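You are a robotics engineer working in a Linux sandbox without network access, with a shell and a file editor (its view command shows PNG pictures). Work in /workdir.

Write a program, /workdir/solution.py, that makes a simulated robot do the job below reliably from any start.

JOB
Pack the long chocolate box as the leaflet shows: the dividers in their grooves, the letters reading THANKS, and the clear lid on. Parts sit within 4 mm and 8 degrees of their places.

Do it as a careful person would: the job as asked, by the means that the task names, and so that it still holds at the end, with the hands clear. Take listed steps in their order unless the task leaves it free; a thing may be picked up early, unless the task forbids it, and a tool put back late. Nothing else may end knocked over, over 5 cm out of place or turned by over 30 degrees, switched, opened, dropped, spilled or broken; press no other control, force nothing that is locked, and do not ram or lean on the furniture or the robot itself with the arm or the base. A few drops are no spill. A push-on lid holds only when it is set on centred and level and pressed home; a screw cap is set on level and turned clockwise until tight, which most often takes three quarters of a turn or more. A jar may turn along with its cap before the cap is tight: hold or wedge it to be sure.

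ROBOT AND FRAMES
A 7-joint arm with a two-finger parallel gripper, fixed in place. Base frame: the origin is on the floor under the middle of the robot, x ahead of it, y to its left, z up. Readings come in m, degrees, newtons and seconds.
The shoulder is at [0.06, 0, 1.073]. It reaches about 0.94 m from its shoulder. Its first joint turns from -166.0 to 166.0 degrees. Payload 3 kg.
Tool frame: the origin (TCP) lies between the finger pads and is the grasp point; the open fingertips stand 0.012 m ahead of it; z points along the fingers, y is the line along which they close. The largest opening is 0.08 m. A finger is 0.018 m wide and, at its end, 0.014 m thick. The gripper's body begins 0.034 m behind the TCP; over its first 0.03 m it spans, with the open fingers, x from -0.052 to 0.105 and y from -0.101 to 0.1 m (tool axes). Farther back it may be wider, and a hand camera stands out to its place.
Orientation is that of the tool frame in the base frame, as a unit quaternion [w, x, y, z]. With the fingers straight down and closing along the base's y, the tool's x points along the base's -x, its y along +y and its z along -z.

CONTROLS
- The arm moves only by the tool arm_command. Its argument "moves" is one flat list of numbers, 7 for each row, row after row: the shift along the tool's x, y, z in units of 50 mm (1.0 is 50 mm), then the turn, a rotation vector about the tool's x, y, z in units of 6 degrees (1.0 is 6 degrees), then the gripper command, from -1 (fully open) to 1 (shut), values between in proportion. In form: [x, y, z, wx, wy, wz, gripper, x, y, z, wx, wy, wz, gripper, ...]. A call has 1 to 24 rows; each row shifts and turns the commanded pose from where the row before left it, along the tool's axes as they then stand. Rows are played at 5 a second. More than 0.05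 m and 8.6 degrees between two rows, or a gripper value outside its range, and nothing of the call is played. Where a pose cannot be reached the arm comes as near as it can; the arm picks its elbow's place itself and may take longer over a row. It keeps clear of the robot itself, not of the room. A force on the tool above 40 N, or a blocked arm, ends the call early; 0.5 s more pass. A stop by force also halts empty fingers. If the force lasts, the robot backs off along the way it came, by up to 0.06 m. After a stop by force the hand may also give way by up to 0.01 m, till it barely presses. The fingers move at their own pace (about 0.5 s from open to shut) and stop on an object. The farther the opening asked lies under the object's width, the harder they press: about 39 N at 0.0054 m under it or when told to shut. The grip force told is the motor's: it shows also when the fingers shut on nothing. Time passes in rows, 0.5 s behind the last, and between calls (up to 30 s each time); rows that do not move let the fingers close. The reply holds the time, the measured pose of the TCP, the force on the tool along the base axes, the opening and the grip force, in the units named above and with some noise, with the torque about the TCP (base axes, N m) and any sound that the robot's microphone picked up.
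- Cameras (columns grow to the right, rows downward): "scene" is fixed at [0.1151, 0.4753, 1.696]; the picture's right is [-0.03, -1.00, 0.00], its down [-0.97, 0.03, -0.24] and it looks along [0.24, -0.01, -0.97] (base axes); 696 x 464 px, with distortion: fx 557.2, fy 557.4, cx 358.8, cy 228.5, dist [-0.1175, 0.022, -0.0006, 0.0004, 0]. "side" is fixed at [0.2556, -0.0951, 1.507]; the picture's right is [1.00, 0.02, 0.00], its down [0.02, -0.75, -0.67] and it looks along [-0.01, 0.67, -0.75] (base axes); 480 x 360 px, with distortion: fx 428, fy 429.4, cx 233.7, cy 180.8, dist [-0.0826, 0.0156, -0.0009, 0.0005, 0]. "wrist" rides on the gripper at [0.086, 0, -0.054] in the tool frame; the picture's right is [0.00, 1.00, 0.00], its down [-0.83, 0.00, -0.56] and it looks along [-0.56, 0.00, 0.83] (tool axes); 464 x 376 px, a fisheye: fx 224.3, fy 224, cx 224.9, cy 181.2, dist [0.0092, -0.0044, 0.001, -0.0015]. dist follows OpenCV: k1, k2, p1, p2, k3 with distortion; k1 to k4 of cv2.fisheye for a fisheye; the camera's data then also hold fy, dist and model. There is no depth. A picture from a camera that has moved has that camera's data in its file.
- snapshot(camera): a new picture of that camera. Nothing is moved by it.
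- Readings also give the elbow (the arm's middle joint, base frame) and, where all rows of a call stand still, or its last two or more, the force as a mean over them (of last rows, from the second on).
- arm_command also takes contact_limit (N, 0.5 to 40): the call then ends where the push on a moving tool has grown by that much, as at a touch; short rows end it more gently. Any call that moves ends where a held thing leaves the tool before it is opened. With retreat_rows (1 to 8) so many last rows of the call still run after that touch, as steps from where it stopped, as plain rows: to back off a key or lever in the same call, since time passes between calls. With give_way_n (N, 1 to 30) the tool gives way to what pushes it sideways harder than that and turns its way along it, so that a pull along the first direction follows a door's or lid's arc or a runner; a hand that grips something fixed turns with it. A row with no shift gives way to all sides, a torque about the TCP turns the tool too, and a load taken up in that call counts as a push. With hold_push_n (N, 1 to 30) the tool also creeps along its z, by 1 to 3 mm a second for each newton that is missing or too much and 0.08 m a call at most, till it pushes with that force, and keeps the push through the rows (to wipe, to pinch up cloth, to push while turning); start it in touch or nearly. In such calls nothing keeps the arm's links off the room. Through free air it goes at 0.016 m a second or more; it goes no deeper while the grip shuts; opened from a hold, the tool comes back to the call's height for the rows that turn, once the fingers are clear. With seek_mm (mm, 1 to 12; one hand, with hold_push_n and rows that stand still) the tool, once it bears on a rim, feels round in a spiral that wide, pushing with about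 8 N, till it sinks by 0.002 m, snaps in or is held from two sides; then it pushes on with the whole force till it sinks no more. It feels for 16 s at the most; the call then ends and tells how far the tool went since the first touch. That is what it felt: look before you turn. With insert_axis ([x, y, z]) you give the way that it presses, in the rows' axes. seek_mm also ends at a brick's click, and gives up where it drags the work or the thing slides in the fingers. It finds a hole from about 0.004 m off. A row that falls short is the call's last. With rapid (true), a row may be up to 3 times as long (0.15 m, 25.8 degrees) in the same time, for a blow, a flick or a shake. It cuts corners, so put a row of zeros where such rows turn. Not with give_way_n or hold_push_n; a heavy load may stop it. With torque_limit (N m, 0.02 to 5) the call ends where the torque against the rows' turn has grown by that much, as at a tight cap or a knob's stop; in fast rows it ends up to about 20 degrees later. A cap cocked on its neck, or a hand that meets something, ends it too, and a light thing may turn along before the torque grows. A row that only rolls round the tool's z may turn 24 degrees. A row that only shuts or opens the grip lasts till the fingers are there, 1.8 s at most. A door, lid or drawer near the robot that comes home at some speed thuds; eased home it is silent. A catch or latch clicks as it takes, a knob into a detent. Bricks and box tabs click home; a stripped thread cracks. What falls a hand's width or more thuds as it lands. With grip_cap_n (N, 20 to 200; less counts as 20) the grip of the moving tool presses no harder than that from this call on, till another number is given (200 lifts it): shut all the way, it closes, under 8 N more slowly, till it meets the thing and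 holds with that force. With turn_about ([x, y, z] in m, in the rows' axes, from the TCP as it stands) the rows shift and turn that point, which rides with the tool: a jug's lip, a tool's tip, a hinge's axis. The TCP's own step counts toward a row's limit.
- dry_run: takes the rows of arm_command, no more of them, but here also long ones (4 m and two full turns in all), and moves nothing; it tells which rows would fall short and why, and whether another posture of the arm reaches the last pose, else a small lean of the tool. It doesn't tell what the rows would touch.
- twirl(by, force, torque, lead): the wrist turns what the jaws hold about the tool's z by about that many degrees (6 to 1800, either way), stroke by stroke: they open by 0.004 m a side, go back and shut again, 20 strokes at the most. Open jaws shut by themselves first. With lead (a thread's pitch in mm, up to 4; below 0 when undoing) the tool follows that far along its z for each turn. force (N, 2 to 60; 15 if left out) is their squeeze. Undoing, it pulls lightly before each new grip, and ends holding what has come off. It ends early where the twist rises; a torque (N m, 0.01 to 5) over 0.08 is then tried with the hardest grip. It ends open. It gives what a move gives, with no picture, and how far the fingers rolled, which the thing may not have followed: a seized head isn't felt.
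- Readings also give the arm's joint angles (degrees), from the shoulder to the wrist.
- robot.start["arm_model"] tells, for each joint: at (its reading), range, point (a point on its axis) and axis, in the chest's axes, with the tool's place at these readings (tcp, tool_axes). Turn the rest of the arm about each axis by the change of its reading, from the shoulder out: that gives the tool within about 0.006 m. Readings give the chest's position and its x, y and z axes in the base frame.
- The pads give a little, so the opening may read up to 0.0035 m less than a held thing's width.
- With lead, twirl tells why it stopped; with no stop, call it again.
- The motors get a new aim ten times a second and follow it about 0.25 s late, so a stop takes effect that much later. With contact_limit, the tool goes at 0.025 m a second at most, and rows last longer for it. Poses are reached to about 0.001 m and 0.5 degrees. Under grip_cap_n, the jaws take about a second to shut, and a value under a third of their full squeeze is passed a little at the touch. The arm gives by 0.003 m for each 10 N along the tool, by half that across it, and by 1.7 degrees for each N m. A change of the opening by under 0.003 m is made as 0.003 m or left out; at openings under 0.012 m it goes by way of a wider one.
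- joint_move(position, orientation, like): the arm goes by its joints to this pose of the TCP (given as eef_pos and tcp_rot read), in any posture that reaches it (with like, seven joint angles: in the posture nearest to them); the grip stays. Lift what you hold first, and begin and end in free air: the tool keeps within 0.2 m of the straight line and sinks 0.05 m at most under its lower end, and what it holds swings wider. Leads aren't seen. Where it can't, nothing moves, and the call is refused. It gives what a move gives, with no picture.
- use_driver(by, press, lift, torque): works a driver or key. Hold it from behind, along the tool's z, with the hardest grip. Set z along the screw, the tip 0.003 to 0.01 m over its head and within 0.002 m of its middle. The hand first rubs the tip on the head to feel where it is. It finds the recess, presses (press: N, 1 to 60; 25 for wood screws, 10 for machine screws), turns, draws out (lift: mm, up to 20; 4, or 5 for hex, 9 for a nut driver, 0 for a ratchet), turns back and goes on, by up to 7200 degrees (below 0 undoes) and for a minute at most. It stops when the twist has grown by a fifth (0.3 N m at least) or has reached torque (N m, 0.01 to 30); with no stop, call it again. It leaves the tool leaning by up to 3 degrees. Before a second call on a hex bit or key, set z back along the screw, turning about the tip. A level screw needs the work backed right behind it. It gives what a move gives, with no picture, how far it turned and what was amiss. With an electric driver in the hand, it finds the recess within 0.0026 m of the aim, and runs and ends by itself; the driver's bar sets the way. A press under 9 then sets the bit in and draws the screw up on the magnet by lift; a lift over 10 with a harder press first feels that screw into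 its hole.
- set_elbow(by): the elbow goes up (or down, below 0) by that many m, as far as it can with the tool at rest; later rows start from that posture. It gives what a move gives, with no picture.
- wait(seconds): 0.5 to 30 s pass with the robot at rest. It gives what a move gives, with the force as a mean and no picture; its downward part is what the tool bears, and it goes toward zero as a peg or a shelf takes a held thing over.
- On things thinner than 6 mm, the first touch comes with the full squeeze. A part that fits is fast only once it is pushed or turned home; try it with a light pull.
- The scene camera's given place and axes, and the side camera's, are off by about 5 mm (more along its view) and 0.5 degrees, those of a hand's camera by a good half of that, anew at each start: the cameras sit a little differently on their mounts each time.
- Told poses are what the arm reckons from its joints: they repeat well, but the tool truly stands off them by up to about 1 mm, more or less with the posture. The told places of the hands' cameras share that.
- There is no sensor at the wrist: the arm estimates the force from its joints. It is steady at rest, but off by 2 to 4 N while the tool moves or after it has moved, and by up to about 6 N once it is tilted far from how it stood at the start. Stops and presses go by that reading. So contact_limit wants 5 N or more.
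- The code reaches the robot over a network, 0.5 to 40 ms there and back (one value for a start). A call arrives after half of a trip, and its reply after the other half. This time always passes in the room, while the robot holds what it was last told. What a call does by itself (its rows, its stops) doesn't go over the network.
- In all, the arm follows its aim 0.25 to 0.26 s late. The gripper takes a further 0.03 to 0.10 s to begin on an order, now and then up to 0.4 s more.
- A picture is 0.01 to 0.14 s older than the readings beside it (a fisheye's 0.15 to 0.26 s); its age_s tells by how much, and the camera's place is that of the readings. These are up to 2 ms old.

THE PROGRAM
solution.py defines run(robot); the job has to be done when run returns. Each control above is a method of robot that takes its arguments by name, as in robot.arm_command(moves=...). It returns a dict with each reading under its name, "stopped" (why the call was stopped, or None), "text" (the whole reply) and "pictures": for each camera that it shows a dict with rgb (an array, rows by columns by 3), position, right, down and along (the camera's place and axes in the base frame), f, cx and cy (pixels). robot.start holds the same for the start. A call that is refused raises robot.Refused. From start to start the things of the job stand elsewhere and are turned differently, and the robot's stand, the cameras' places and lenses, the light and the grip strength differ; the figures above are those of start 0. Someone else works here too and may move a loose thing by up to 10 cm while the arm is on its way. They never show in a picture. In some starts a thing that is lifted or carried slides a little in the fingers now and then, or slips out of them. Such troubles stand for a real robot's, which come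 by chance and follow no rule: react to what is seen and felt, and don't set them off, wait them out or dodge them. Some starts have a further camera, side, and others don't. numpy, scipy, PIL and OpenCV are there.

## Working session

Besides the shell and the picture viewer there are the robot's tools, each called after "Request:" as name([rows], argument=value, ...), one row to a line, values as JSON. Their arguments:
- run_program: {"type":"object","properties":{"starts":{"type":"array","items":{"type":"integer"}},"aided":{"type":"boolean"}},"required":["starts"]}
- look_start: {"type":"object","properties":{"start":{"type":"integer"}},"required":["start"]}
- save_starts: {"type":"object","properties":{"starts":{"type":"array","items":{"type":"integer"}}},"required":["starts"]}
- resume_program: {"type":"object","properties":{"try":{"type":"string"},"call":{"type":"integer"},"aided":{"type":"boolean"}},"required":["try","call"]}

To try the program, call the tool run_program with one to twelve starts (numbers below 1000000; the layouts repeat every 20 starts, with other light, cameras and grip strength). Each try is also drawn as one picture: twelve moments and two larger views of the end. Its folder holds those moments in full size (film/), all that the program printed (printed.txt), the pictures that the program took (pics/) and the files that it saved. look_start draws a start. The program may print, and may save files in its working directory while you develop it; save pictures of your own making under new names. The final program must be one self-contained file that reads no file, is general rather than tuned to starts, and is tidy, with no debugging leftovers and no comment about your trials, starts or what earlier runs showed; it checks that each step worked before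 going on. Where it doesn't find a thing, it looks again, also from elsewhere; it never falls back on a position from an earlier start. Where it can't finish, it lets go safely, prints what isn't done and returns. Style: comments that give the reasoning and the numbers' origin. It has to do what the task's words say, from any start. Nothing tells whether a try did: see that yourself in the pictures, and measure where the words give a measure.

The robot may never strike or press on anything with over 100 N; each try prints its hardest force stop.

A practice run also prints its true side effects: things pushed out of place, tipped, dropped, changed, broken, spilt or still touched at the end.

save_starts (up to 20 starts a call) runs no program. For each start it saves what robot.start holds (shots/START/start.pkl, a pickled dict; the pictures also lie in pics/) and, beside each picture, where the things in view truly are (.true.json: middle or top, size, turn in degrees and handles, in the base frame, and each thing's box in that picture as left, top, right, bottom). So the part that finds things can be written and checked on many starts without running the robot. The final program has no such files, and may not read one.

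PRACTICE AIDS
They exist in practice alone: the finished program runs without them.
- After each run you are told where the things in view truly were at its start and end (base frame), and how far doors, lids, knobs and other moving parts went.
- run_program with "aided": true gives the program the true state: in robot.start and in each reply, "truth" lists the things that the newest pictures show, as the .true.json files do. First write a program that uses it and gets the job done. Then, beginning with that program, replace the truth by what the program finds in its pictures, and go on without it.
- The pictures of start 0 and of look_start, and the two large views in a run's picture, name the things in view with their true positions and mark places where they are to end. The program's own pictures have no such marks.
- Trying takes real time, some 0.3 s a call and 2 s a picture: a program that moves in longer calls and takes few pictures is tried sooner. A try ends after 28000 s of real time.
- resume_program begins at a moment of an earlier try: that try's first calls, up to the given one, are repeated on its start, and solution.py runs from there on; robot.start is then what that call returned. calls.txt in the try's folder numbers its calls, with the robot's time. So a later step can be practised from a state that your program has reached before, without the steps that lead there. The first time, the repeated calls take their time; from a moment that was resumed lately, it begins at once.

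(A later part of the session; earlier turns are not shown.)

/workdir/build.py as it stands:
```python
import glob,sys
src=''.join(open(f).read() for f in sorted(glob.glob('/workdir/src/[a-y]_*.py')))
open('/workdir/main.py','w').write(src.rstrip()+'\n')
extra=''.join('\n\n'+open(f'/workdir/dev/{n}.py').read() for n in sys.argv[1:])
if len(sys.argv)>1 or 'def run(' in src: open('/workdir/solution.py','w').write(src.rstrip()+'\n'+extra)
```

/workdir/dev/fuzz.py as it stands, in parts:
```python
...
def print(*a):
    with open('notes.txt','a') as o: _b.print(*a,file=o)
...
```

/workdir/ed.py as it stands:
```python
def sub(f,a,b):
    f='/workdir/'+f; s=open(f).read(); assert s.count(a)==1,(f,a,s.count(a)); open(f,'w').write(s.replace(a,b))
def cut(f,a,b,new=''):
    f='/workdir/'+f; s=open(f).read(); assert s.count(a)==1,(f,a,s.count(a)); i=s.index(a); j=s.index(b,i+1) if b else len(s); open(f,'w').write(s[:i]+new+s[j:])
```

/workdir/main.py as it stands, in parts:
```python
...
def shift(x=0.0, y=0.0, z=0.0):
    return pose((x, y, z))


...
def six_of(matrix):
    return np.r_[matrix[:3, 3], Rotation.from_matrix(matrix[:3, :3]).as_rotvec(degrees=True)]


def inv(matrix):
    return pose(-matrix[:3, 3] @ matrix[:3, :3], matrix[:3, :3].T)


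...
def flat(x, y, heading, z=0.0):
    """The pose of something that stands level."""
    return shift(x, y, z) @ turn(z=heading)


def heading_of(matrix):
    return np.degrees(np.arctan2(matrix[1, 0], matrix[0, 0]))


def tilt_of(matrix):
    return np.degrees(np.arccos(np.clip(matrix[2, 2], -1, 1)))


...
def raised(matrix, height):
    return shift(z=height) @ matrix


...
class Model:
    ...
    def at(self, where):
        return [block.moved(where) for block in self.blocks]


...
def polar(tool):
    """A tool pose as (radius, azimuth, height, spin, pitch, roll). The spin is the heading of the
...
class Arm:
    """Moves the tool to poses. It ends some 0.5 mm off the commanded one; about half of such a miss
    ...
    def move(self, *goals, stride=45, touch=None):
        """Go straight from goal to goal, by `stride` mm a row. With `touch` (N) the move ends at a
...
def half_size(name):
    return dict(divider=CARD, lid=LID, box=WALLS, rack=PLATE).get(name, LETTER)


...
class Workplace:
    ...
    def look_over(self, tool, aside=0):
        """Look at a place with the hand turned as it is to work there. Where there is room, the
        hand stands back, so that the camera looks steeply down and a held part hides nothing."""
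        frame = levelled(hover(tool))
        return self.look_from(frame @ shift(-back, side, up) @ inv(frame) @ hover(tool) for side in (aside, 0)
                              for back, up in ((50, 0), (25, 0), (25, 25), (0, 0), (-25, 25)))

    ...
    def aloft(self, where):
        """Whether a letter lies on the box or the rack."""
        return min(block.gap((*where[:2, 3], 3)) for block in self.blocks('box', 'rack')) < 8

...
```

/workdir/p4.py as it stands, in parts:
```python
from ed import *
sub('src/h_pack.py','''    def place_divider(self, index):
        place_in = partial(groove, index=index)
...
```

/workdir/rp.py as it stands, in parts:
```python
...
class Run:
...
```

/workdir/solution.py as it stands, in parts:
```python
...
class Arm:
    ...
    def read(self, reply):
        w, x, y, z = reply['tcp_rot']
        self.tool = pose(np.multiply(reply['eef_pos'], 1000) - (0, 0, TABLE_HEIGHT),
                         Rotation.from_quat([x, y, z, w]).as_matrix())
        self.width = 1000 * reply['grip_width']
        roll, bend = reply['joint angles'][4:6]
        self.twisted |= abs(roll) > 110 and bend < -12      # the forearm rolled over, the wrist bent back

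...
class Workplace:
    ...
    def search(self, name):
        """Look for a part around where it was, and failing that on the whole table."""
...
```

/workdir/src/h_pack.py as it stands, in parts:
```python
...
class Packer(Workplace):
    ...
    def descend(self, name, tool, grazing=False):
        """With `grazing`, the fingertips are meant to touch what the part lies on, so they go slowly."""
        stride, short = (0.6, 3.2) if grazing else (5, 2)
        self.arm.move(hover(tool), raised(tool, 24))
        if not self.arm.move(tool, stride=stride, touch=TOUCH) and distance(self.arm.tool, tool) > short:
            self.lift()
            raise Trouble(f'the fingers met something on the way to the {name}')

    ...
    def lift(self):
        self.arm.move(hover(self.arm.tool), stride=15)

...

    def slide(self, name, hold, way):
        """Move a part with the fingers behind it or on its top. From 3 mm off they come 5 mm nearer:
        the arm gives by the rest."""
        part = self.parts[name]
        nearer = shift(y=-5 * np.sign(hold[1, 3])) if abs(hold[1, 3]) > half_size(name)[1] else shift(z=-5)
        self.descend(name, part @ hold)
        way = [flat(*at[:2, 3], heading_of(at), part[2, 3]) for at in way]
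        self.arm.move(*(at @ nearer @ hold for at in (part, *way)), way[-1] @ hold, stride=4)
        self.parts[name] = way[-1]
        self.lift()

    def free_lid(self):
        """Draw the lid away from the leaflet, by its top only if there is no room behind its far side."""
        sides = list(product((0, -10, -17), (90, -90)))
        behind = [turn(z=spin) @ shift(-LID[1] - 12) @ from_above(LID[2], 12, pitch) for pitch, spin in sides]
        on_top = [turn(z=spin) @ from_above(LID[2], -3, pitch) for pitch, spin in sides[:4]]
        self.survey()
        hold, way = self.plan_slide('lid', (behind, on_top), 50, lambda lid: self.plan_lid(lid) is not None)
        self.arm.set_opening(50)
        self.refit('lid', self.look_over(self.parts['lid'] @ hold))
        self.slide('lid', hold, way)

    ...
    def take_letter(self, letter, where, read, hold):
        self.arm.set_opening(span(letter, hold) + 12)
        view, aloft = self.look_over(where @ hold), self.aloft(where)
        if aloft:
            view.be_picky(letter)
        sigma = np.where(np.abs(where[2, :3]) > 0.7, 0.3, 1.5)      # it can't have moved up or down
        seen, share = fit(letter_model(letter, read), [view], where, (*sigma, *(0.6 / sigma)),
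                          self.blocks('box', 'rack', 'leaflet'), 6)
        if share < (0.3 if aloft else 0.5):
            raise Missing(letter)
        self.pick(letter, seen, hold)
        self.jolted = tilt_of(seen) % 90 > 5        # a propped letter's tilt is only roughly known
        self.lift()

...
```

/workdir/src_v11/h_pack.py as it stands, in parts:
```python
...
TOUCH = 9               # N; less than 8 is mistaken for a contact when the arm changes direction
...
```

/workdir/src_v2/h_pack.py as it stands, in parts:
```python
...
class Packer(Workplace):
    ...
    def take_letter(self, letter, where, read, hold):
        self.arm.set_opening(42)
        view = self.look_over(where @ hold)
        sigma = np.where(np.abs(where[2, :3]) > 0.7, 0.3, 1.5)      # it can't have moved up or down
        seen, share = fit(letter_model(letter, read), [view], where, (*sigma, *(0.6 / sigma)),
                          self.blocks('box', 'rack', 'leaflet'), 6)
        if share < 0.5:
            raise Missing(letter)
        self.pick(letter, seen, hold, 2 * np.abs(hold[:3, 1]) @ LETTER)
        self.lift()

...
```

View /workdir/v/a.png

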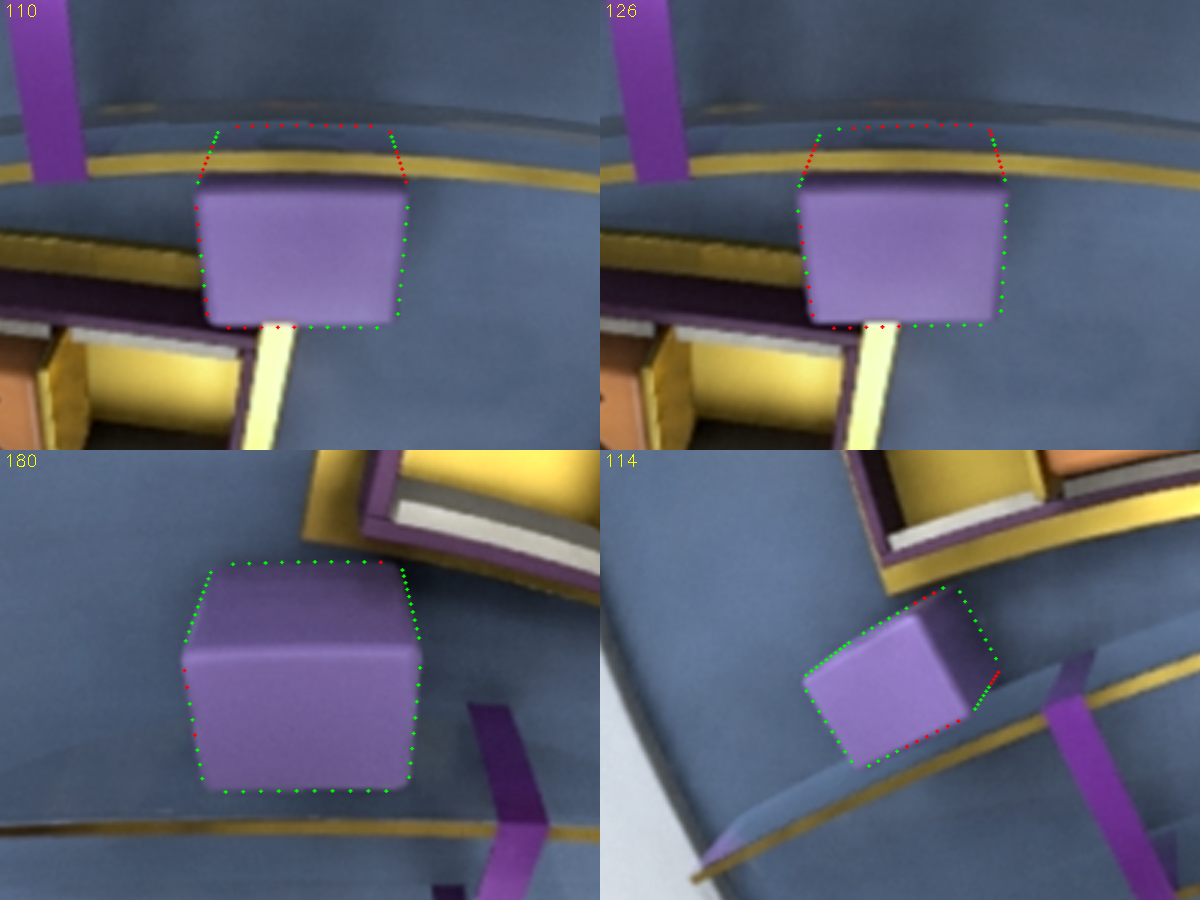

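```bash
cd /workdir && python - <<'E'
from ed import *
f='src/h_pack.py'
sub(f,'''        view, aloft = self.look_over(where @ hold), self.aloft(where)
        if aloft:
''','''        view = self.look_over(where @ hold)
        if self.aloft(where):
''')
sub(f,'''        if share < (0.3 if aloft else 0.5):
''','''        if share < 0.3:         # against the box or behind the lid, half its outline may not show
''')
sub(f,'''        self.jolted = tilt_of(seen) % 90 > 5        # a propped letter's tilt is only roughly known
''','''        self.jolted = share < 0.5 or tilt_of(seen) % 90 > 5     # half seen or propped up, it is only roughly known
''')
E
cat > dev/probe.py <<'E'
def run(robot):
    arm=Arm(robot); arm.opening=4
    print(robot.start['text'][:500]); print(polar(arm.tool).round(1))
    robot.snapshot(camera='scene'); robot.snapshot(camera='wrist')
    for k in range(6):
        arm.move(raised(arm.tool,-1),stride=1,touch=15)
        r=robot.wait(seconds=.5); print(r['eef_pos'],r['force'],r['moment'],r['joint angles'])
        if np.linalg.norm(r['force'])>12: break
E
python build.py probe
```

```text
(no output)
```

Request:
resume_program(try="068_start3", call=40)

```text
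start 3: the program ran to its end; ended at 64 s after 14 calls; force stops 0; side effects: ch k is still touched; picture: runs/069_start3/film.png
truly, at the start (base frame, m): long chocolate box middle [0.333, 0.165, 0.729], turned -87.0 degrees; card divider middle [0.279, 0.33, 0.743], turned -86.0 degrees; card divider middle [0.315, 0.332, 0.743], turned -86.0 degrees; card divider middle [0.351, 0.335, 0.743], turned -86.0 degrees; card divider middle [0.387, 0.337, 0.743], turned -86.0 degrees; card divider middle [0.423, 0.339, 0.743], turned -86.0 degrees; pink letter chocolate middle [0.396, -0.18, 0.736], turned 174.0 degrees; yellow letter chocolate middle [0.36, -0.017, 0.736], turned -90.0 degrees; green letter chocolate middle [0.424, 0.069, 0.732], turned -21.0 degrees; blue letter chocolate middle [0.456, 0.006, 0.732], turned -167.0 degrees; orange letter chocolate middle [0.291, -0.025, 0.732], turned -74.0 degrees; purple letter chocolate middle [0.262, 0.029, 0.732], turned 77.0 degrees; clear chocolate box lid middle [0.55, 0.151, 0.736], turned -87.0 degrees; chocolate leaflet middle [0.699, 0.12, 0.853], turned -90.0 degrees; setting board middle [0.43, -0.102, 0.724], turned -93.0 degrees; divider rack middle [0.351, 0.335, 0.729], turned -86.0 degrees
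truly, at the end (base frame, m): long chocolate box middle [0.333, 0.165, 0.729], turned -87.0 degrees; card divider middle [0.279, 0.33, 0.743], turned -86.0 degrees; card divider middle [0.315, 0.332, 0.743], turned -86.0 degrees; card divider middle [0.351, 0.335, 0.743], turned -86.0 degrees; card divider middle [0.387, 0.337, 0.743], turned -86.0 degrees; card divider middle [0.423, 0.339, 0.743], turned -86.0 degrees; pink letter chocolate middle [0.396, -0.18, 0.736], turned 174.0 degrees; yellow letter chocolate middle [0.36, -0.017, 0.736], turned -90.0 degrees; green letter chocolate middle [0.424, 0.069, 0.732], turned -21.0 degrees; blue letter chocolate middle [0.456, 0.006, 0.732], turned -167.0 degrees; orange letter chocolate middle [0.291, -0.025, 0.732], turned -74.0 degrees; purple letter chocolate middle [0.262, 0.029, 0.732], turned 77.0 degrees; clear chocolate box lid middle [0.55, 0.151, 0.736], turned -87.0 degrees; setting board middle [0.43, -0.102, 0.724], turned -93.0 degrees; divider rack middle [0.351, 0.335, 0.729], turned -86.0 degrees; chocolate leaflet middle [0.699, 0.12, 0.853], turned -90.0 degrees
time_s: 51.9
eef_pos: [0.2918, -0.0251, 0.7617]
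tcp_rot: [-0.259, -0.007, 0.966, -0.003]
force: [-2.5, 0.6, 1.4]
moment: [0.09, -0.47, 0.03]
grip_width: 0.0041
gripper_force: 0.0
joint angles: [-106.9, -35.8, 120.1, 159.5, 49.7, 48.3, -39.7]
elbow: [0.192, 0.188, 1.3051]
joints allow a turn about the tool's z of: [170.0, -200.0]
chest position: [-0.0001, 0.0001, 1.0729]
chest axes: [[1.0, 0.0, 0.0], [0.0, 1.0, 0.0], [0.0, 0.0, 1.0]]
[ 2.332e+02 -6.200e+00  4.170e+01  1.870e+02  3.000e+01  1.000e-01]
[0.292, -0.025, 0.7607] [-2.3, 0.5, 1.1] [0.14, -0.34, 0.0] [-107.2, -36.0, 120.4, 159.4, 49.9, 48.3, -39.8]
[0.292, -0.025, 0.7607] [-2.3, 0.5, 1.1] [0.12, -0.35, 0.0] [-107.2, -36.0, 120.4, 159.4, 49.9, 48.3, -39.8]
[0.2921, -0.025, 0.7603] [-2.0, 0.3, 1.5] [0.17, -0.43, -0.08] [-107.3, -36.0, 120.6, 159.3, 50.0, 48.2, -39.9]
[0.2921, -0.025, 0.7598] [-2.8, 0.6, 4.4] [0.09, -0.41, -0.09] [-107.4, -36.1, 120.7, 159.3, 50.0, 48.2, -40.0]
[0.2921, -0.025, 0.7597] [-3.9, 1.0, 9.7] [0.1, -0.4, -0.08] [-107.5, -36.1, 120.7, 159.3, 50.0, 48.3, -40.0]
[0.2921, -0.025, 0.7597] [-3.9, 1.0, 9.6] [0.09, -0.41, -0.1] [-107.5, -36.1, 120.7, 159.3, 50.0, 48.3, -40.0]
```

```bash
cd /workdir && python - <<'E'
from ed import *
f='src/h_pack.py'
cut(f,'    def slide(self, name, hold, way):','    def free_lid(','''    def slide(self, name, hold, way):
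        """Move a part with the fingers, which begin 3 mm behind it or over it. From behind they come
        5 mm nearer, since the arm gives. Its top is felt for, and pressed by 1.2 mm: some 4 to 10 N."""
        part = self.parts[name]
        self.descend(name, part @ hold)
        if abs(hold[1, 3]) > half_size(name)[1]:
            nearer = shift(y=-5 * np.sign(hold[1, 3]))
        else:
            self.arm.move(raised(part @ hold, -6), stride=0.6, touch=TOUCH)
            nearer = shift(z=(self.arm.tool - part @ hold)[2, 3] - 1.2)
        way = [flat(*at[:2, 3], heading_of(at), part[2, 3]) for at in way]
        self.arm.move(*(at @ nearer @ hold for at in (part, *way)), way[-1] @ hold, stride=4, touch=2 * TOUCH)
        self.parts[name] = way[-1]
        self.lift()

''')
E
python build.py log slides w1 stage; ./tr.sh 068_start2 366 390 | cut -c1-200; python - <<'E'
from rp import *
r=Run('068_start2')
idx=[i for i,f in enumerate(r.F) if 'lid' in f['caller']]
for i in idx[-32:-8]:
    f=r.F[i]; print(i,f['caller'],[t[0] for t in f['views']],round(f['out'][1],2),six_of(inv(f['guess'])@f['out'][0]).round(1),f['out'][0][:3,3].round(1),round(heading_of(f['out'][0]),1))
E
```

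```text
366 pic76 fetch_lid/free_lid/survey/survey/look_from/go rows=7 t=450.1 p=[0.2361, 0.5169, 1.0297] f=[-0.6, -0.1, -1.6] w=0.0381 J5=[48, 12, 24, 109, -4, 76, 3] miss [ 0.4 -0.3 0.4 -0.4 -0.1 0.1]
367 pic77 snapshot fetch_lid/free_lid/survey/survey/look_from 
369 pic77 fetch_lid/free_lid/survey/survey/look_from/go rows=7 t=452.1 p=[0.3858, 0.4386, 1.0302] f=[-0.5, 0.7, -1.9] w=0.0381 J5=[38, 11, 17, 109, -7, 76, -12] miss [ 0.3 0.1 -0.1 -0. 0.2 0. ]
370 pic78 snapshot fetch_lid/free_lid/survey/survey/look_from 
371 pic78 fetch_lid/free_lid/set_opening rows=2 t=455.5 p=[0.3858, 0.4386, 1.0301] f=[-0.6, 0.7, -1.9] w=0.0502 J5=[39, 11, 17, 109, -8, 76, -12] 
373 pic78 fetch_lid/free_lid/lo/go rows=11 t=458.3 p=[0.4475, 0.615, 0.8203] f=[0.4, -1.4, -0.9] w=0.0502 J5=[52, 46, 7, 91, -12, 34, 18] miss [ 0.1 0. -0.3 0.1 0.1 -0.1]
374 pic79 snapshot fetch_lid/free_lid/lo 
375 pic79 fetch_lid/free_lid/slide/descend rows=3 t=459.5 p=[0.4322, 0.5975, 0.7763] f=[0.1, -1.3, -0.3] w=0.0502 J5=[53, 48, 6, 96, -13, 27, 19] miss [-0.7 -0.8 -0.1 0.1 0. -0.1]
376 pic79 fetch_lid/free_lid/slide/descend rows=6 t=461.2 p=[0.4317, 0.5975, 0.752] f=[-0.2, -2.0, 0.5] w=0.0502 J5=[53, 51, 5, 95, -13, 26, 20] miss [-0.3 -0.4 0.2 0.1 0.1 -0.1]
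377 pic79 fetch_lid/free_lid/slide rows=14 t=464.5 p=[0.4107, 0.5744, 0.7527] f=[-0.2, -1.4, -2.1] w=0.0502 J5=[54, 47, 5, 103, -14, 22, 21] miss [-0.2 -0. -0.6 0.1 0.1 -0.1]
378 pic79 fetch_lid/free_lid/slide/lift rows=4 t=465.8 p=[0.4105, 0.5743, 0.7952] f=[-0.4, 0.0, -0.1] w=0.0502 J5=[53, 41, 6, 105, -13, 25, 20] miss [ 0.2 0.1 -0.2 0. 0. 0. ]
379 pic79 fetch_lid/set_opening rows=2 t=466.9 p=[0.4105, 0.5743, 0.7952] f=[-0.3, -0.1, 0.1] w=0.0601 J5=[53, 41, 6, 105, -13, 25, 20] 
381 pic79 fetch_lid/lo/go rows=16 t=470.7 p=[0.3486, 0.5807, 0.7949] f=[0.1, -0.5, -0.4] w=0.0601 J5=[38, 44, 27, 102, -30, 40, -56] miss [-0.2 0. 0.1 0.1 -0.1 0.2]
382 pic80 snapshot fetch_lid/lo 
384 pic80 recover/search/look_from/go rows=10 t=473.3 p=[0.3846, 0.5268, 0.9171] f=[-0.6, -1.0, -2.5] w=0.0601 J5=[43, 31, 20, 98, -19, 67, -18] miss [ 0.4 0.5 -0.6 0.3 -0. 0.1]
385 pic81 snapshot recover/search/look_from 
387 pic81 recover/search/look_from/go rows=10 t=475.9 p=[0.3684, 0.5377, 0.9166] f=[0.2, -0.1, -0.3] w=0.0601 J5=[45, 30, 16, 99, 0, 65, 30] miss [-0.2 -0. -0.2 -0.2 0. -0. ]
388 pic82 snapshot recover/search/look_from 
389 pic82 fetch_lid/set_opening rows=2 t=477.4 p=[0.3684, 0.5377, 0.9166] f=[0.1, -0.1, -0.4] w=0.0601 J5=[45, 30, 16, 99, 0, 65, 30] 
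68 find/find_lid/find [1, 2, 3] 0.59 [-0.7  0.9  0.  -0.   0.   0. ] [363.1 619.7  16. ] 138.0
231 find/find_lid/find [76, 77, 78] 0.61 [-1.4  1.1  0.   0.   0.  -0.3] [405.9 569.2  16. ] 137.7
232 free_lid/refit/fit_lid [79] 0.99 [-0.1  1.  -1.1  0.  -0.  -0. ] [406.5 570.   14.9] -42.3
233 free_lid/refit/fit_lid [79] 1.0 [-0.3  0.   0.   0.  -0.  -0. ] [406.2 570.2  14.9] -42.3
234 free_lid/refit/fit_lid [79] 1.0 [ 0.   0.  -0.2  0.1 -0.  -0. ] [406.3 570.2  14.7] -42.3
235 fetch_lid/refit/fit_lid [80] 0.15 [ 0.3 -6.  -0.1  0.   0.   7.3] [382.  542.3  15.9] -35.0
236 fetch_lid/refit/fit_lid [80] 0.4 [ 3.7 -0.  -0.   0.  -0.   0. ] [385.  540.2  15.9] -35.0
237 fetch_lid/refit/fit_lid [80] 0.25 [ 0.1 -0.4  0.   0.1  0.   0.7] [384.8 539.8  15.9] -34.3
238 find/find_lid/find [81, 82] 1.0 [-1.6  0.6  0.  -0.  -0.  -1.5] [384.3 538.2  16. ] 148.5
239 fetch_lid/refit/fit_lid [83] 1.0 [ 0.1 -0.2 -0.5  0.   0.  -0.3] [384.3 537.9  15.5] -31.8
240 fetch_lid/refit/fit_lid [83] 1.0 [-0.7  0.   0.   0.   0.   0. ] [383.7 538.3  15.5] -31.8
241 fetch_lid/refit/fit_lid [83] 1.0 [ 0.   0.  -0.   0.  -0.1 -0. ] [383.7 538.3  15.4] -31.8
245 insert/check_grip/fit_lid [84] 0.7 [ 0.  -0.1  0.2 -0.   0.3  0.1] [ 36.1 662.4  62.5] 57.2
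246 insert/check_grip/fit_lid [84] 0.95 [-0.3  0.   0.  -0.   0.  -0. ] [ 35.9 662.2  62.5] 57.2
247 insert/check_grip/fit_lid [84] 0.79 [ 0.  -0.   0.  -0.1  0.  -0. ] [ 36.  662.2  62.6] 57.2
251 attempt/place_lid/closed [86] 1.0 [-0.8 -0.2  0.3 -0.   0.2  0.2] [110.1 781.7  16.3] -122.5
```

Request:
run_program(starts=[0,1,3,4,109,117,118])

```text
start 0: the program ran to its end; ended at 585 s after 454 calls; force stops 0; side effects: none; picture: runs/070_start0/film.png
truly, at the start (base frame, m): long chocolate box middle [0.326, 0.519, 0.729], turned -64.0 degrees; card divider middle [0.198, 0.667, 0.743], turned -55.0 degrees; card divider middle [0.228, 0.687, 0.743], turned -55.0 degrees; card divider middle [0.257, 0.708, 0.743], turned -55.0 degrees; card divider middle [0.287, 0.728, 0.743], turned -55.0 degrees; card divider middle [0.316, 0.749, 0.743], turned -55.0 degrees; pink letter chocolate middle [0.316, 0.373, 0.732], turned 110.0 degrees; yellow letter chocolate middle [0.376, 0.279, 0.732], turned 66.0 degrees; green letter chocolate middle [0.336, 0.316, 0.732], turned 141.0 degrees; blue letter chocolate middle [0.167, 0.514, 0.732], turned 32.0 degrees; orange letter chocolate middle [0.463, 0.32, 0.74], turned 57.0 degrees; purple letter chocolate middle [0.57, 0.499, 0.732], turned -90.0 degrees; clear chocolate box lid middle [0.433, 0.598, 0.736], turned -39.0 degrees
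truly, at the end (base frame, m): long chocolate box middle [0.326, 0.516, 0.729], turned -62.0 degrees; card divider middle [0.293, 0.579, 0.737], turned 28.0 degrees; card divider middle [0.31, 0.547, 0.737], turned -152.0 degrees; card divider middle [0.327, 0.516, 0.737], turned -152.0 degrees; card divider middle [0.343, 0.484, 0.737], turned -152.0 degrees; card divider middle [0.359, 0.453, 0.737], turned -152.0 degrees; pink letter chocolate middle [0.285, 0.594, 0.736], turned -63.0 degrees; yellow letter chocolate middle [0.302, 0.563, 0.736], turned 118.0 degrees; green letter chocolate middle [0.318, 0.532, 0.736], turned -63.0 degrees; blue letter chocolate middle [0.334, 0.5, 0.736], turned -62.0 degrees; orange letter chocolate middle [0.351, 0.468, 0.736], turned -62.0 degrees; purple letter chocolate middle [0.367, 0.437, 0.736], turned -62.0 degrees; clear chocolate box lid middle [0.325, 0.516, 0.74], turned -62.0 degrees; divider rack middle [0.256, 0.706, 0.729], turned -55.0 degrees; setting board middle [0.502, 0.368, 0.724], turned -45.0 degrees; chocolate leaflet middle [0.528, 0.737, 0.853], turned -46.0 degrees
truly, parts that move: top small-parts cabinet drawer slides from 0 (shut) to 315 (open) mm: 0 at the start, 0 to 0 on the way, 0 at the end
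moved H (153, -289, 113) call 64
slide rack [  0. -30.   0.] hold [733.  75.  15. 320.  -0.  -0.] call 170
    T off [-0.9  0.  -0.7] 1
slide lid [  0. -15.   0.] hold [741.  58.  32. 171.  -0.  -0.] call 425
The box is packed.

start 1: the program ran to its end; ended at 489 s after 403 calls; force stops 0; side effects: none; picture: runs/070_start1/film.png
truly, at the start (base frame, m): long chocolate box middle [0.374, 0.546, 0.729], turned -46.0 degrees; card divider middle [0.146, 0.606, 0.743], turned -25.0 degrees; card divider middle [0.161, 0.639, 0.743], turned -25.0 degrees; card divider middle [0.177, 0.671, 0.743], turned -25.0 degrees; card divider middle [0.192, 0.704, 0.743], turned -25.0 degrees; card divider middle [0.207, 0.736, 0.743], turned -25.0 degrees; pink letter chocolate middle [0.549, 0.302, 0.737], turned 141.0 degrees; yellow letter chocolate middle [0.44, 0.615, 0.732], turned -50.0 degrees; green letter chocolate middle [0.331, 0.331, 0.732], turned -80.0 degrees; blue letter chocolate middle [0.26, 0.374, 0.732], turned 18.0 degrees; orange letter chocolate middle [0.482, 0.429, 0.74], turned 62.0 degrees; purple letter chocolate middle [0.531, 0.534, 0.732], turned -119.0 degrees; clear chocolate box lid middle [0.272, 0.478, 0.736], turned 134.0 degrees; divider rack middle [0.177, 0.671, 0.729], turned -25.0 degrees; setting board middle [0.501, 0.367, 0.724], turned -48.0 degrees
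truly, at the end (base frame, m): long chocolate box middle [0.379, 0.548, 0.729], turned -45.0 degrees; card divider middle [0.329, 0.599, 0.737], turned -135.0 degrees; card divider middle [0.354, 0.573, 0.737], turned -135.0 degrees; card divider middle [0.378, 0.547, 0.737], turned -135.0 degrees; card divider middle [0.404, 0.522, 0.737], turned -135.0 degrees; card divider middle [0.429, 0.497, 0.737], turned -135.0 degrees; pink letter chocolate middle [0.317, 0.611, 0.736], turned -45.0 degrees; yellow letter chocolate middle [0.341, 0.585, 0.736], turned -45.0 degrees; green letter chocolate middle [0.366, 0.561, 0.736], turned -45.0 degrees; blue letter chocolate middle [0.391, 0.535, 0.736], turned -45.0 degrees; orange letter chocolate middle [0.416, 0.509, 0.736], turned -45.0 degrees; purple letter chocolate middle [0.441, 0.484, 0.736], turned -45.0 degrees; clear chocolate box lid middle [0.378, 0.548, 0.74], turned 135.0 degrees; setting board middle [0.501, 0.367, 0.724], turned -48.0 degrees; divider rack middle [0.175, 0.669, 0.729], turned -25.0 degrees; chocolate leaflet middle [0.541, 0.719, 0.853], turned -46.0 degrees
truly, parts that move: top small-parts cabinet drawer slides from 0 (shut) to 315 (open) mm: 0 at the start, 0 to 0 on the way, 0 at the end
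moved H (89, -60, -4) call 44
Trouble: the H is not to be seen.
    H off [ 1.1  1.5 -4.6] 14
The box is packed.

start 3: the program ran to its end; ended at 538 s after 446 calls; force stops 0; side effects: none; picture: runs/070_start3/film.png
truly, at the start (base frame, m): long chocolate box middle [0.333, 0.165, 0.729], turned -87.0 degrees; card divider middle [0.279, 0.33, 0.743], turned -86.0 degrees; card divider middle [0.315, 0.332, 0.743], turned -86.0 degrees; card divider middle [0.351, 0.335, 0.743], turned -86.0 degrees; card divider middle [0.387, 0.337, 0.743], turned -86.0 degrees; card divider middle [0.423, 0.339, 0.743], turned -86.0 degrees; pink letter chocolate middle [0.396, -0.18, 0.736], turned 174.0 degrees; yellow letter chocolate middle [0.36, -0.017, 0.736], turned -90.0 degrees; green letter chocolate middle [0.424, 0.069, 0.732], turned -21.0 degrees; blue letter chocolate middle [0.456, 0.006, 0.732], turned -167.0 degrees; orange letter chocolate middle [0.291, -0.025, 0.732], turned -74.0 degrees; purple letter chocolate middle [0.262, 0.029, 0.732], turned 77.0 degrees; clear chocolate box lid middle [0.55, 0.151, 0.736], turned -87.0 degrees; chocolate leaflet middle [0.699, 0.12, 0.853], turned -90.0 degrees; setting board middle [0.43, -0.102, 0.724], turned -93.0 degrees; divider rack middle [0.351, 0.335, 0.729], turned -86.0 degrees
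truly, at the end (base frame, m): long chocolate box middle [0.345, 0.162, 0.729], turned -85.0 degrees; card divider middle [0.339, 0.233, 0.737], turned -175.0 degrees; card divider middle [0.342, 0.197, 0.737], turned -175.0 degrees; card divider middle [0.345, 0.162, 0.737], turned -175.0 degrees; card divider middle [0.348, 0.126, 0.737], turned -175.0 degrees; card divider middle [0.351, 0.091, 0.737], turned -175.0 degrees; pink letter chocolate middle [0.337, 0.251, 0.736], turned -85.0 degrees; yellow letter chocolate middle [0.34, 0.214, 0.736], turned -85.0 degrees; green letter chocolate middle [0.343, 0.179, 0.736], turned -84.0 degrees; blue letter chocolate middle [0.348, 0.144, 0.736], turned -85.0 degrees; orange letter chocolate middle [0.35, 0.108, 0.736], turned -85.0 degrees; purple letter chocolate middle [0.353, 0.073, 0.736], turned -85.0 degrees; clear chocolate box lid middle [0.345, 0.162, 0.74], turned -85.0 degrees; divider rack middle [0.354, 0.335, 0.729], turned -86.0 degrees; chocolate leaflet middle [0.699, 0.12, 0.853], turned -90.0 degrees; setting board middle [0.43, -0.102, 0.724], turned -93.0 degrees
truly, parts that move: top small-parts cabinet drawer slides from 0 (shut) to 315 (open) mm: 0 at the start, 0 to 0 on the way, 0 at the end
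moved K (130, -369, 16) call 43
    T off [ 0.4 -0.5 -5. ] 0
    K off [ 0.4 -1.8 -4. ] 0
    S off [-1.1 -0.7 -0.7] -2
slide lid [  0. -30.   0.] hold [547.  16.  33. 167. -10.  -0.] call 417
The box is packed.

start 4: the program ran to its end; ended at 616 s after 506 calls; force stops 0; side effects: none; picture: runs/070_start4/film.png
truly, at the start (base frame, m): long chocolate box middle [0.419, 0.15, 0.729], turned -42.0 degrees; card divider middle [0.391, 0.324, 0.743], turned -92.0 degrees; card divider middle [0.427, 0.323, 0.743], turned -92.0 degrees; card divider middle [0.463, 0.322, 0.743], turned -92.0 degrees; card divider middle [0.499, 0.32, 0.743], turned -92.0 degrees; card divider middle [0.535, 0.319, 0.743], turned -92.0 degrees; pink letter chocolate middle [0.522, -0.034, 0.732], turned -86.0 degrees; yellow letter chocolate middle [0.396, -0.227, 0.737], turned 162.0 degrees; green letter chocolate middle [0.33, -0.177, 0.732], turned -90.0 degrees; blue letter chocolate middle [0.595, -0.068, 0.732], turned 64.0 degrees; orange letter chocolate middle [0.409, 0.013, 0.732], turned 148.0 degrees; purple letter chocolate middle [0.446, -0.111, 0.74], turned -152.0 degrees; clear chocolate box lid middle [0.589, 0.09, 0.736], turned -90.0 degrees; divider rack middle [0.463, 0.322, 0.729], turned -92.0 degrees
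truly, at the end (base frame, m): long chocolate box middle [0.428, 0.15, 0.729], turned -41.0 degrees; card divider middle [0.374, 0.197, 0.737], turned -131.0 degrees; card divider middle [0.401, 0.174, 0.737], turned -132.0 degrees; card divider middle [0.428, 0.151, 0.737], turned -131.0 degrees; card divider middle [0.455, 0.127, 0.737], turned -131.0 degrees; card divider middle [0.481, 0.103, 0.737], turned -131.0 degrees; pink letter chocolate middle [0.36, 0.209, 0.736], turned -42.0 degrees; yellow letter chocolate middle [0.386, 0.186, 0.736], turned 139.0 degrees; green letter chocolate middle [0.412, 0.162, 0.736], turned -42.0 degrees; blue letter chocolate middle [0.44, 0.138, 0.736], turned 139.0 degrees; orange letter chocolate middle [0.467, 0.114, 0.736], turned -41.0 degrees; purple letter chocolate middle [0.493, 0.092, 0.736], turned -42.0 degrees; clear chocolate box lid middle [0.427, 0.15, 0.74], turned -41.0 degrees; divider rack middle [0.464, 0.322, 0.729], turned -92.0 degrees; chocolate leaflet middle [0.745, 0.056, 0.853], turned -92.0 degrees; setting board middle [0.465, -0.145, 0.724], turned -90.0 degrees
truly, parts that move: top small-parts cabinet drawer slides from 0 (shut) to 315 (open) mm: 0 at the start, 0 to 0 on the way, 0 at the end
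moved T (106, -87, 7) call 42
Trouble: the part slipped out of the fingers.
Trouble: there is no way to move the T.
slide T [  0. -15.   0.] hold [499.  -5.  39. 279.  -0.  -0.] call 239
    T off [-1.9  0.   0. ] -1
Trouble: the part slipped out of the fingers.
    N off [-0.3  0.7 -0. ] 0
    N off [ 0.1  0.  -0.7] 0
slide lid [ 15. -30.   0.] hold [575.   9.  33. 170. -10.  -0.] call 477
The box is packed.

start 109: the program ran to its end; ended at 546 s after 454 calls; force stops 0; side effects: none; picture: runs/070_start109/film.png
truly, at the start (base frame, m): long chocolate box middle [0.254, 0.562, 0.729], turned -51.0 degrees; card divider middle [0.021, 0.622, 0.743], turned -61.0 degrees; card divider middle [0.052, 0.639, 0.743], turned -61.0 degrees; card divider middle [0.084, 0.656, 0.743], turned -61.0 degrees; card divider middle [0.115, 0.674, 0.743], turned -61.0 degrees; card divider middle [0.147, 0.691, 0.743], turned -61.0 degrees; pink letter chocolate middle [0.631, 0.562, 0.732], turned 58.0 degrees; yellow letter chocolate middle [0.15, 0.459, 0.732], turned -134.0 degrees; green letter chocolate middle [0.484, 0.472, 0.74], turned 132.0 degrees; blue letter chocolate middle [0.277, 0.319, 0.732], turned 69.0 degrees; orange letter chocolate middle [0.231, 0.389, 0.732], turned 27.0 degrees; purple letter chocolate middle [0.441, 0.443, 0.74], turned 95.0 degrees; clear chocolate box lid middle [0.315, 0.629, 0.736], turned -40.0 degrees; divider rack middle [0.084, 0.656, 0.729], turned -61.0 degrees
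truly, at the end (base frame, m): long chocolate box middle [0.188, 0.526, 0.729], turned -47.0 degrees; card divider middle [0.139, 0.578, 0.737], turned -137.0 degrees; card divider middle [0.163, 0.552, 0.737], turned -137.0 degrees; card divider middle [0.188, 0.526, 0.737], turned -137.0 degrees; card divider middle [0.212, 0.5, 0.737], turned -137.0 degrees; card divider middle [0.236, 0.474, 0.737], turned -137.0 degrees; pink letter chocolate middle [0.128, 0.591, 0.736], turned -47.0 degrees; yellow letter chocolate middle [0.151, 0.565, 0.736], turned -47.0 degrees; green letter chocolate middle [0.176, 0.539, 0.736], turned -47.0 degrees; blue letter chocolate middle [0.199, 0.513, 0.736], turned 133.0 degrees; orange letter chocolate middle [0.224, 0.487, 0.736], turned -47.0 degrees; purple letter chocolate middle [0.248, 0.462, 0.736], turned 133.0 degrees; clear chocolate box lid middle [0.187, 0.526, 0.74], turned -47.0 degrees; divider rack middle [0.083, 0.656, 0.729], turned -62.0 degrees; setting board middle [0.452, 0.378, 0.724], turned -52.0 degrees; chocolate leaflet middle [0.406, 0.767, 0.853], turned -49.0 degrees
truly, parts that move: top small-parts cabinet drawer slides from 0 (shut) to 315 (open) mm: 0 at the start, 0 to 0 on the way, 0 at the end
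moved lid (133, -72, 9) call 44
Trouble: the box is not to be seen.
    T off [ 0.3  2.7 -3.8] -2
Trouble: the part slipped out of the fingers.
    A off [-0.6  0.1 -0.7] 2
slide lid [ -0. -15.   0.] hold [675.  61.  32. 169.   0.  -0.] call 425
The box is packed.

start 117: the program ran to its end; ended at 513 s after 419 calls; force stops 0; side effects: none; picture: runs/070_start117/film.png
truly, at the start (base frame, m): long chocolate box middle [0.375, 0.427, 0.729], turned 52.0 degrees; card divider middle [0.158, 0.615, 0.743], turned -77.0 degrees; card divider middle [0.193, 0.624, 0.743], turned -77.0 degrees; card divider middle [0.228, 0.632, 0.743], turned -77.0 degrees; card divider middle [0.263, 0.64, 0.743], turned -77.0 degrees; card divider middle [0.298, 0.649, 0.743], turned -77.0 degrees; pink letter chocolate middle [0.472, 0.329, 0.74], turned 0.0 degrees; yellow letter chocolate middle [0.435, 0.232, 0.732], turned 124.0 degrees; green letter chocolate middle [0.36, 0.539, 0.732], turned 117.0 degrees; blue letter chocolate middle [0.664, 0.439, 0.732], turned -121.0 degrees; orange letter chocolate middle [0.611, 0.47, 0.732], turned -17.0 degrees; purple letter chocolate middle [0.267, 0.489, 0.732], turned -144.0 degrees; clear chocolate box lid middle [0.442, 0.612, 0.736], turned -45.0 degrees
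truly, at the end (base frame, m): long chocolate box middle [0.372, 0.429, 0.729], turned 51.0 degrees; card divider middle [0.417, 0.484, 0.737], turned -39.0 degrees; card divider middle [0.394, 0.456, 0.737], turned -39.0 degrees; card divider middle [0.372, 0.428, 0.737], turned -39.0 degrees; card divider middle [0.35, 0.401, 0.737], turned -39.0 degrees; card divider middle [0.327, 0.373, 0.737], turned -39.0 degrees; pink letter chocolate middle [0.428, 0.497, 0.736], turned -129.0 degrees; yellow letter chocolate middle [0.405, 0.47, 0.736], turned 51.0 degrees; green letter chocolate middle [0.384, 0.443, 0.736], turned -129.0 degrees; blue letter chocolate middle [0.361, 0.416, 0.736], turned -129.0 degrees; orange letter chocolate middle [0.339, 0.387, 0.736], turned -129.0 degrees; purple letter chocolate middle [0.316, 0.36, 0.736], turned -130.0 degrees; clear chocolate box lid middle [0.372, 0.429, 0.74], turned -129.0 degrees; divider rack middle [0.225, 0.631, 0.729], turned -77.0 degrees; setting board middle [0.499, 0.365, 0.724], turned -43.0 degrees; chocolate leaflet middle [0.565, 0.707, 0.853], turned -45.0 degrees
moved lid (58, -61, 0) call 42
    N off [-1.1  0.5 -0.7] 0
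    K off [-0.1  0.1 -0.7] 1
slide lid [-30. -30.   0.] hold [709.  53.  47. 172.   0.  -0.] call 389
The box is packed.

start 118: the program crashed; ended at 38 s after 34 calls; force stops 0; side effects: none; picture: runs/070_start118/film.png
truly, at the start (base frame, m): long chocolate box middle [0.331, 0.426, 0.729], turned -160.0 degrees; card divider middle [0.135, 0.627, 0.743], turned -33.0 degrees; card divider middle [0.155, 0.657, 0.743], turned -33.0 degrees; card divider middle [0.175, 0.688, 0.743], turned -33.0 degrees; card divider middle [0.194, 0.718, 0.743], turned -33.0 degrees; card divider middle [0.214, 0.748, 0.743], turned -33.0 degrees; pink letter chocolate middle [0.253, 0.291, 0.732], turned -20.0 degrees; yellow letter chocolate middle [0.63, 0.448, 0.732], turned 160.0 degrees; green letter chocolate middle [0.368, 0.217, 0.732], turned -112.0 degrees; blue letter chocolate middle [0.191, 0.46, 0.732], turned 106.0 degrees; orange letter chocolate middle [0.593, 0.409, 0.732], turned -129.0 degrees; purple letter chocolate middle [0.476, 0.231, 0.737], turned -44.0 degrees; clear chocolate box lid middle [0.407, 0.576, 0.736], turned -45.0 degrees; divider rack middle [0.175, 0.688, 0.729], turned -33.0 degrees
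truly, at the end (base frame, m): long chocolate box middle [0.331, 0.426, 0.729], turned -160.0 degrees; card divider middle [0.135, 0.627, 0.743], turned -33.0 degrees; card divider middle [0.155, 0.657, 0.743], turned -33.0 degrees; card divider middle [0.175, 0.688, 0.743], turned -33.0 degrees; card divider middle [0.194, 0.718, 0.743], turned -33.0 degrees; card divider middle [0.214, 0.748, 0.743], turned -33.0 degrees; pink letter chocolate middle [0.253, 0.291, 0.732], turned -20.0 degrees; yellow letter chocolate middle [0.63, 0.448, 0.732], turned 160.0 degrees; green letter chocolate middle [0.368, 0.217, 0.732], turned -112.0 degrees; blue letter chocolate middle [0.191, 0.46, 0.732], turned 106.0 degrees; orange letter chocolate middle [0.593, 0.409, 0.732], turned -129.0 degrees; purple letter chocolate middle [0.476, 0.231, 0.737], turned -44.0 degrees; clear chocolate box lid middle [0.407, 0.576, 0.736], turned -45.0 degrees; setting board middle [0.467, 0.332, 0.724], turned -45.0 degrees; sealed wafer carton middle [0.79, 0.13, 0.791], turned -60.0 degrees; chocolate leaflet middle [0.503, 0.686, 0.853], turned -47.0 degrees
Traceback (most recent call last):
  File "solution.py", line 2530, in run
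    try: _run(_R(robot))
         ~~~~^^^^^^^^^^^
  File "solution.py", line 2489, in run
    undone = Packer(robot).pack()
  File "solution.py", line 2472, in pack
    if not self.attempt(self.survey):
           ~~~~~~~~~~~~^^^^^^^^^^^^^
  File "solution.py", line 2515, in attempt
    return _att(self,action,*a)
  File "solution.py", line 2455, in attempt
    action(*arguments)
    ~~~~~~^^^^^^^^^^^^
  File "solution.py", line 2567, in survey
    hold,d=next((h,r*c) for r in (10,20,30,45,60) for c in COMPASS[::2] if ok(shift(*r*c)@goal) and ok(shift(*r*c/2)@goal) for h in holds if self.can_take(name,start,h) and self.can_take(name,shift(*r*c)@goal,h))
           ~~~~^^^^^^^^^^^^^^^^^^^^^^^^^^^^^^^^^^^^^^^^^^^^^^^^^^^^^^^^^^^^^^^^^^^^^^^^^^^^^^^^^^^^^^^^^^^^^^^^^^^^^^^^^^^^^^^^^^^^^^^^^^^^^^^^^^^^^^^^^^^^^^^^^^^^^^^^^^^^^^^^^^^^^^^^^^^^^^^^^^^^^^^^^^^^^^^^^^^^^
StopIteration
```

```bash
cd /workdir && cp -r src src_v14 && python build.py && cat > lint.py <<'E'
import ast,re,collections
s=open('/workdir/solution.py').read(); L=s.split('\n'); t=ast.parse(s)
print(len(L),'lines; long:',[i+1 for i,l in enumerate(L) if len(l)>120],'trailing:',[i+1 for i,l in enumerate(L) if l!=l.rstrip()])
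words=collections.Counter(re.findall(r'[A-Za-z_]\w*',re.sub(r'#.*','',s)))
for n in ast.walk(t):
    if isinstance(n,(ast.FunctionDef,ast.ClassDef)):
        if words[n.name]<2 and not n.name.startswith('__'): print('unused',n.name)
    if isinstance(n,ast.FunctionDef):
        st={x.id for x in ast.walk(n) if isinstance(x,ast.Name) and isinstance(x.ctx,ast.Store)}|{a.arg for a in n.args.args}
        ld={x.id for x in ast.walk(n) if isinstance(x,ast.Name) and isinstance(x.ctx,ast.Load)}
        if st-ld-{'_','self'}: print('unused local',n.name,st-ld-{'_','self'})
for n in t.body:
    if isinstance(n,ast.Assign):
        for x in ast.walk(n.targets[0]):
            if isinstance(x,ast.Name) and words[x.id]<2: print('unused const',x.id)
    if isinstance(n,(ast.Import,ast.ImportFrom)):
        for a in n.names:
            if words[a.asname or a.name]<2: print('unused import',a.name)
print([ (i+1,l.strip()) for i,l in enumerate(L) if re.search(r'\bopen\(|pickle|truth|print\(|trial|\bruns?\b|TODO',l)])
E
python lint.py
```

```text
2491 lines; long: [] trailing: []
unused run
[(1037, 'trials = cards.repeat(81, 0) @ poses(changes[:, :3], Rotation.from_rotvec(changes[:, 3:] / 12))'), (1038, 'scores = scores_of(trials, blur).reshape(-1, 81)'), (1039, 'cards = trials[81 * np.arange(len(cards)) + scores.argmax(1)]'), (2458, "print(f'Trouble: {trouble}.')"), (2488, 'def run(robot):'), (2490, 'print(f\'Not done: {", ".join(undone)}.\' if undone else \'The box is packed.\')')]
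```

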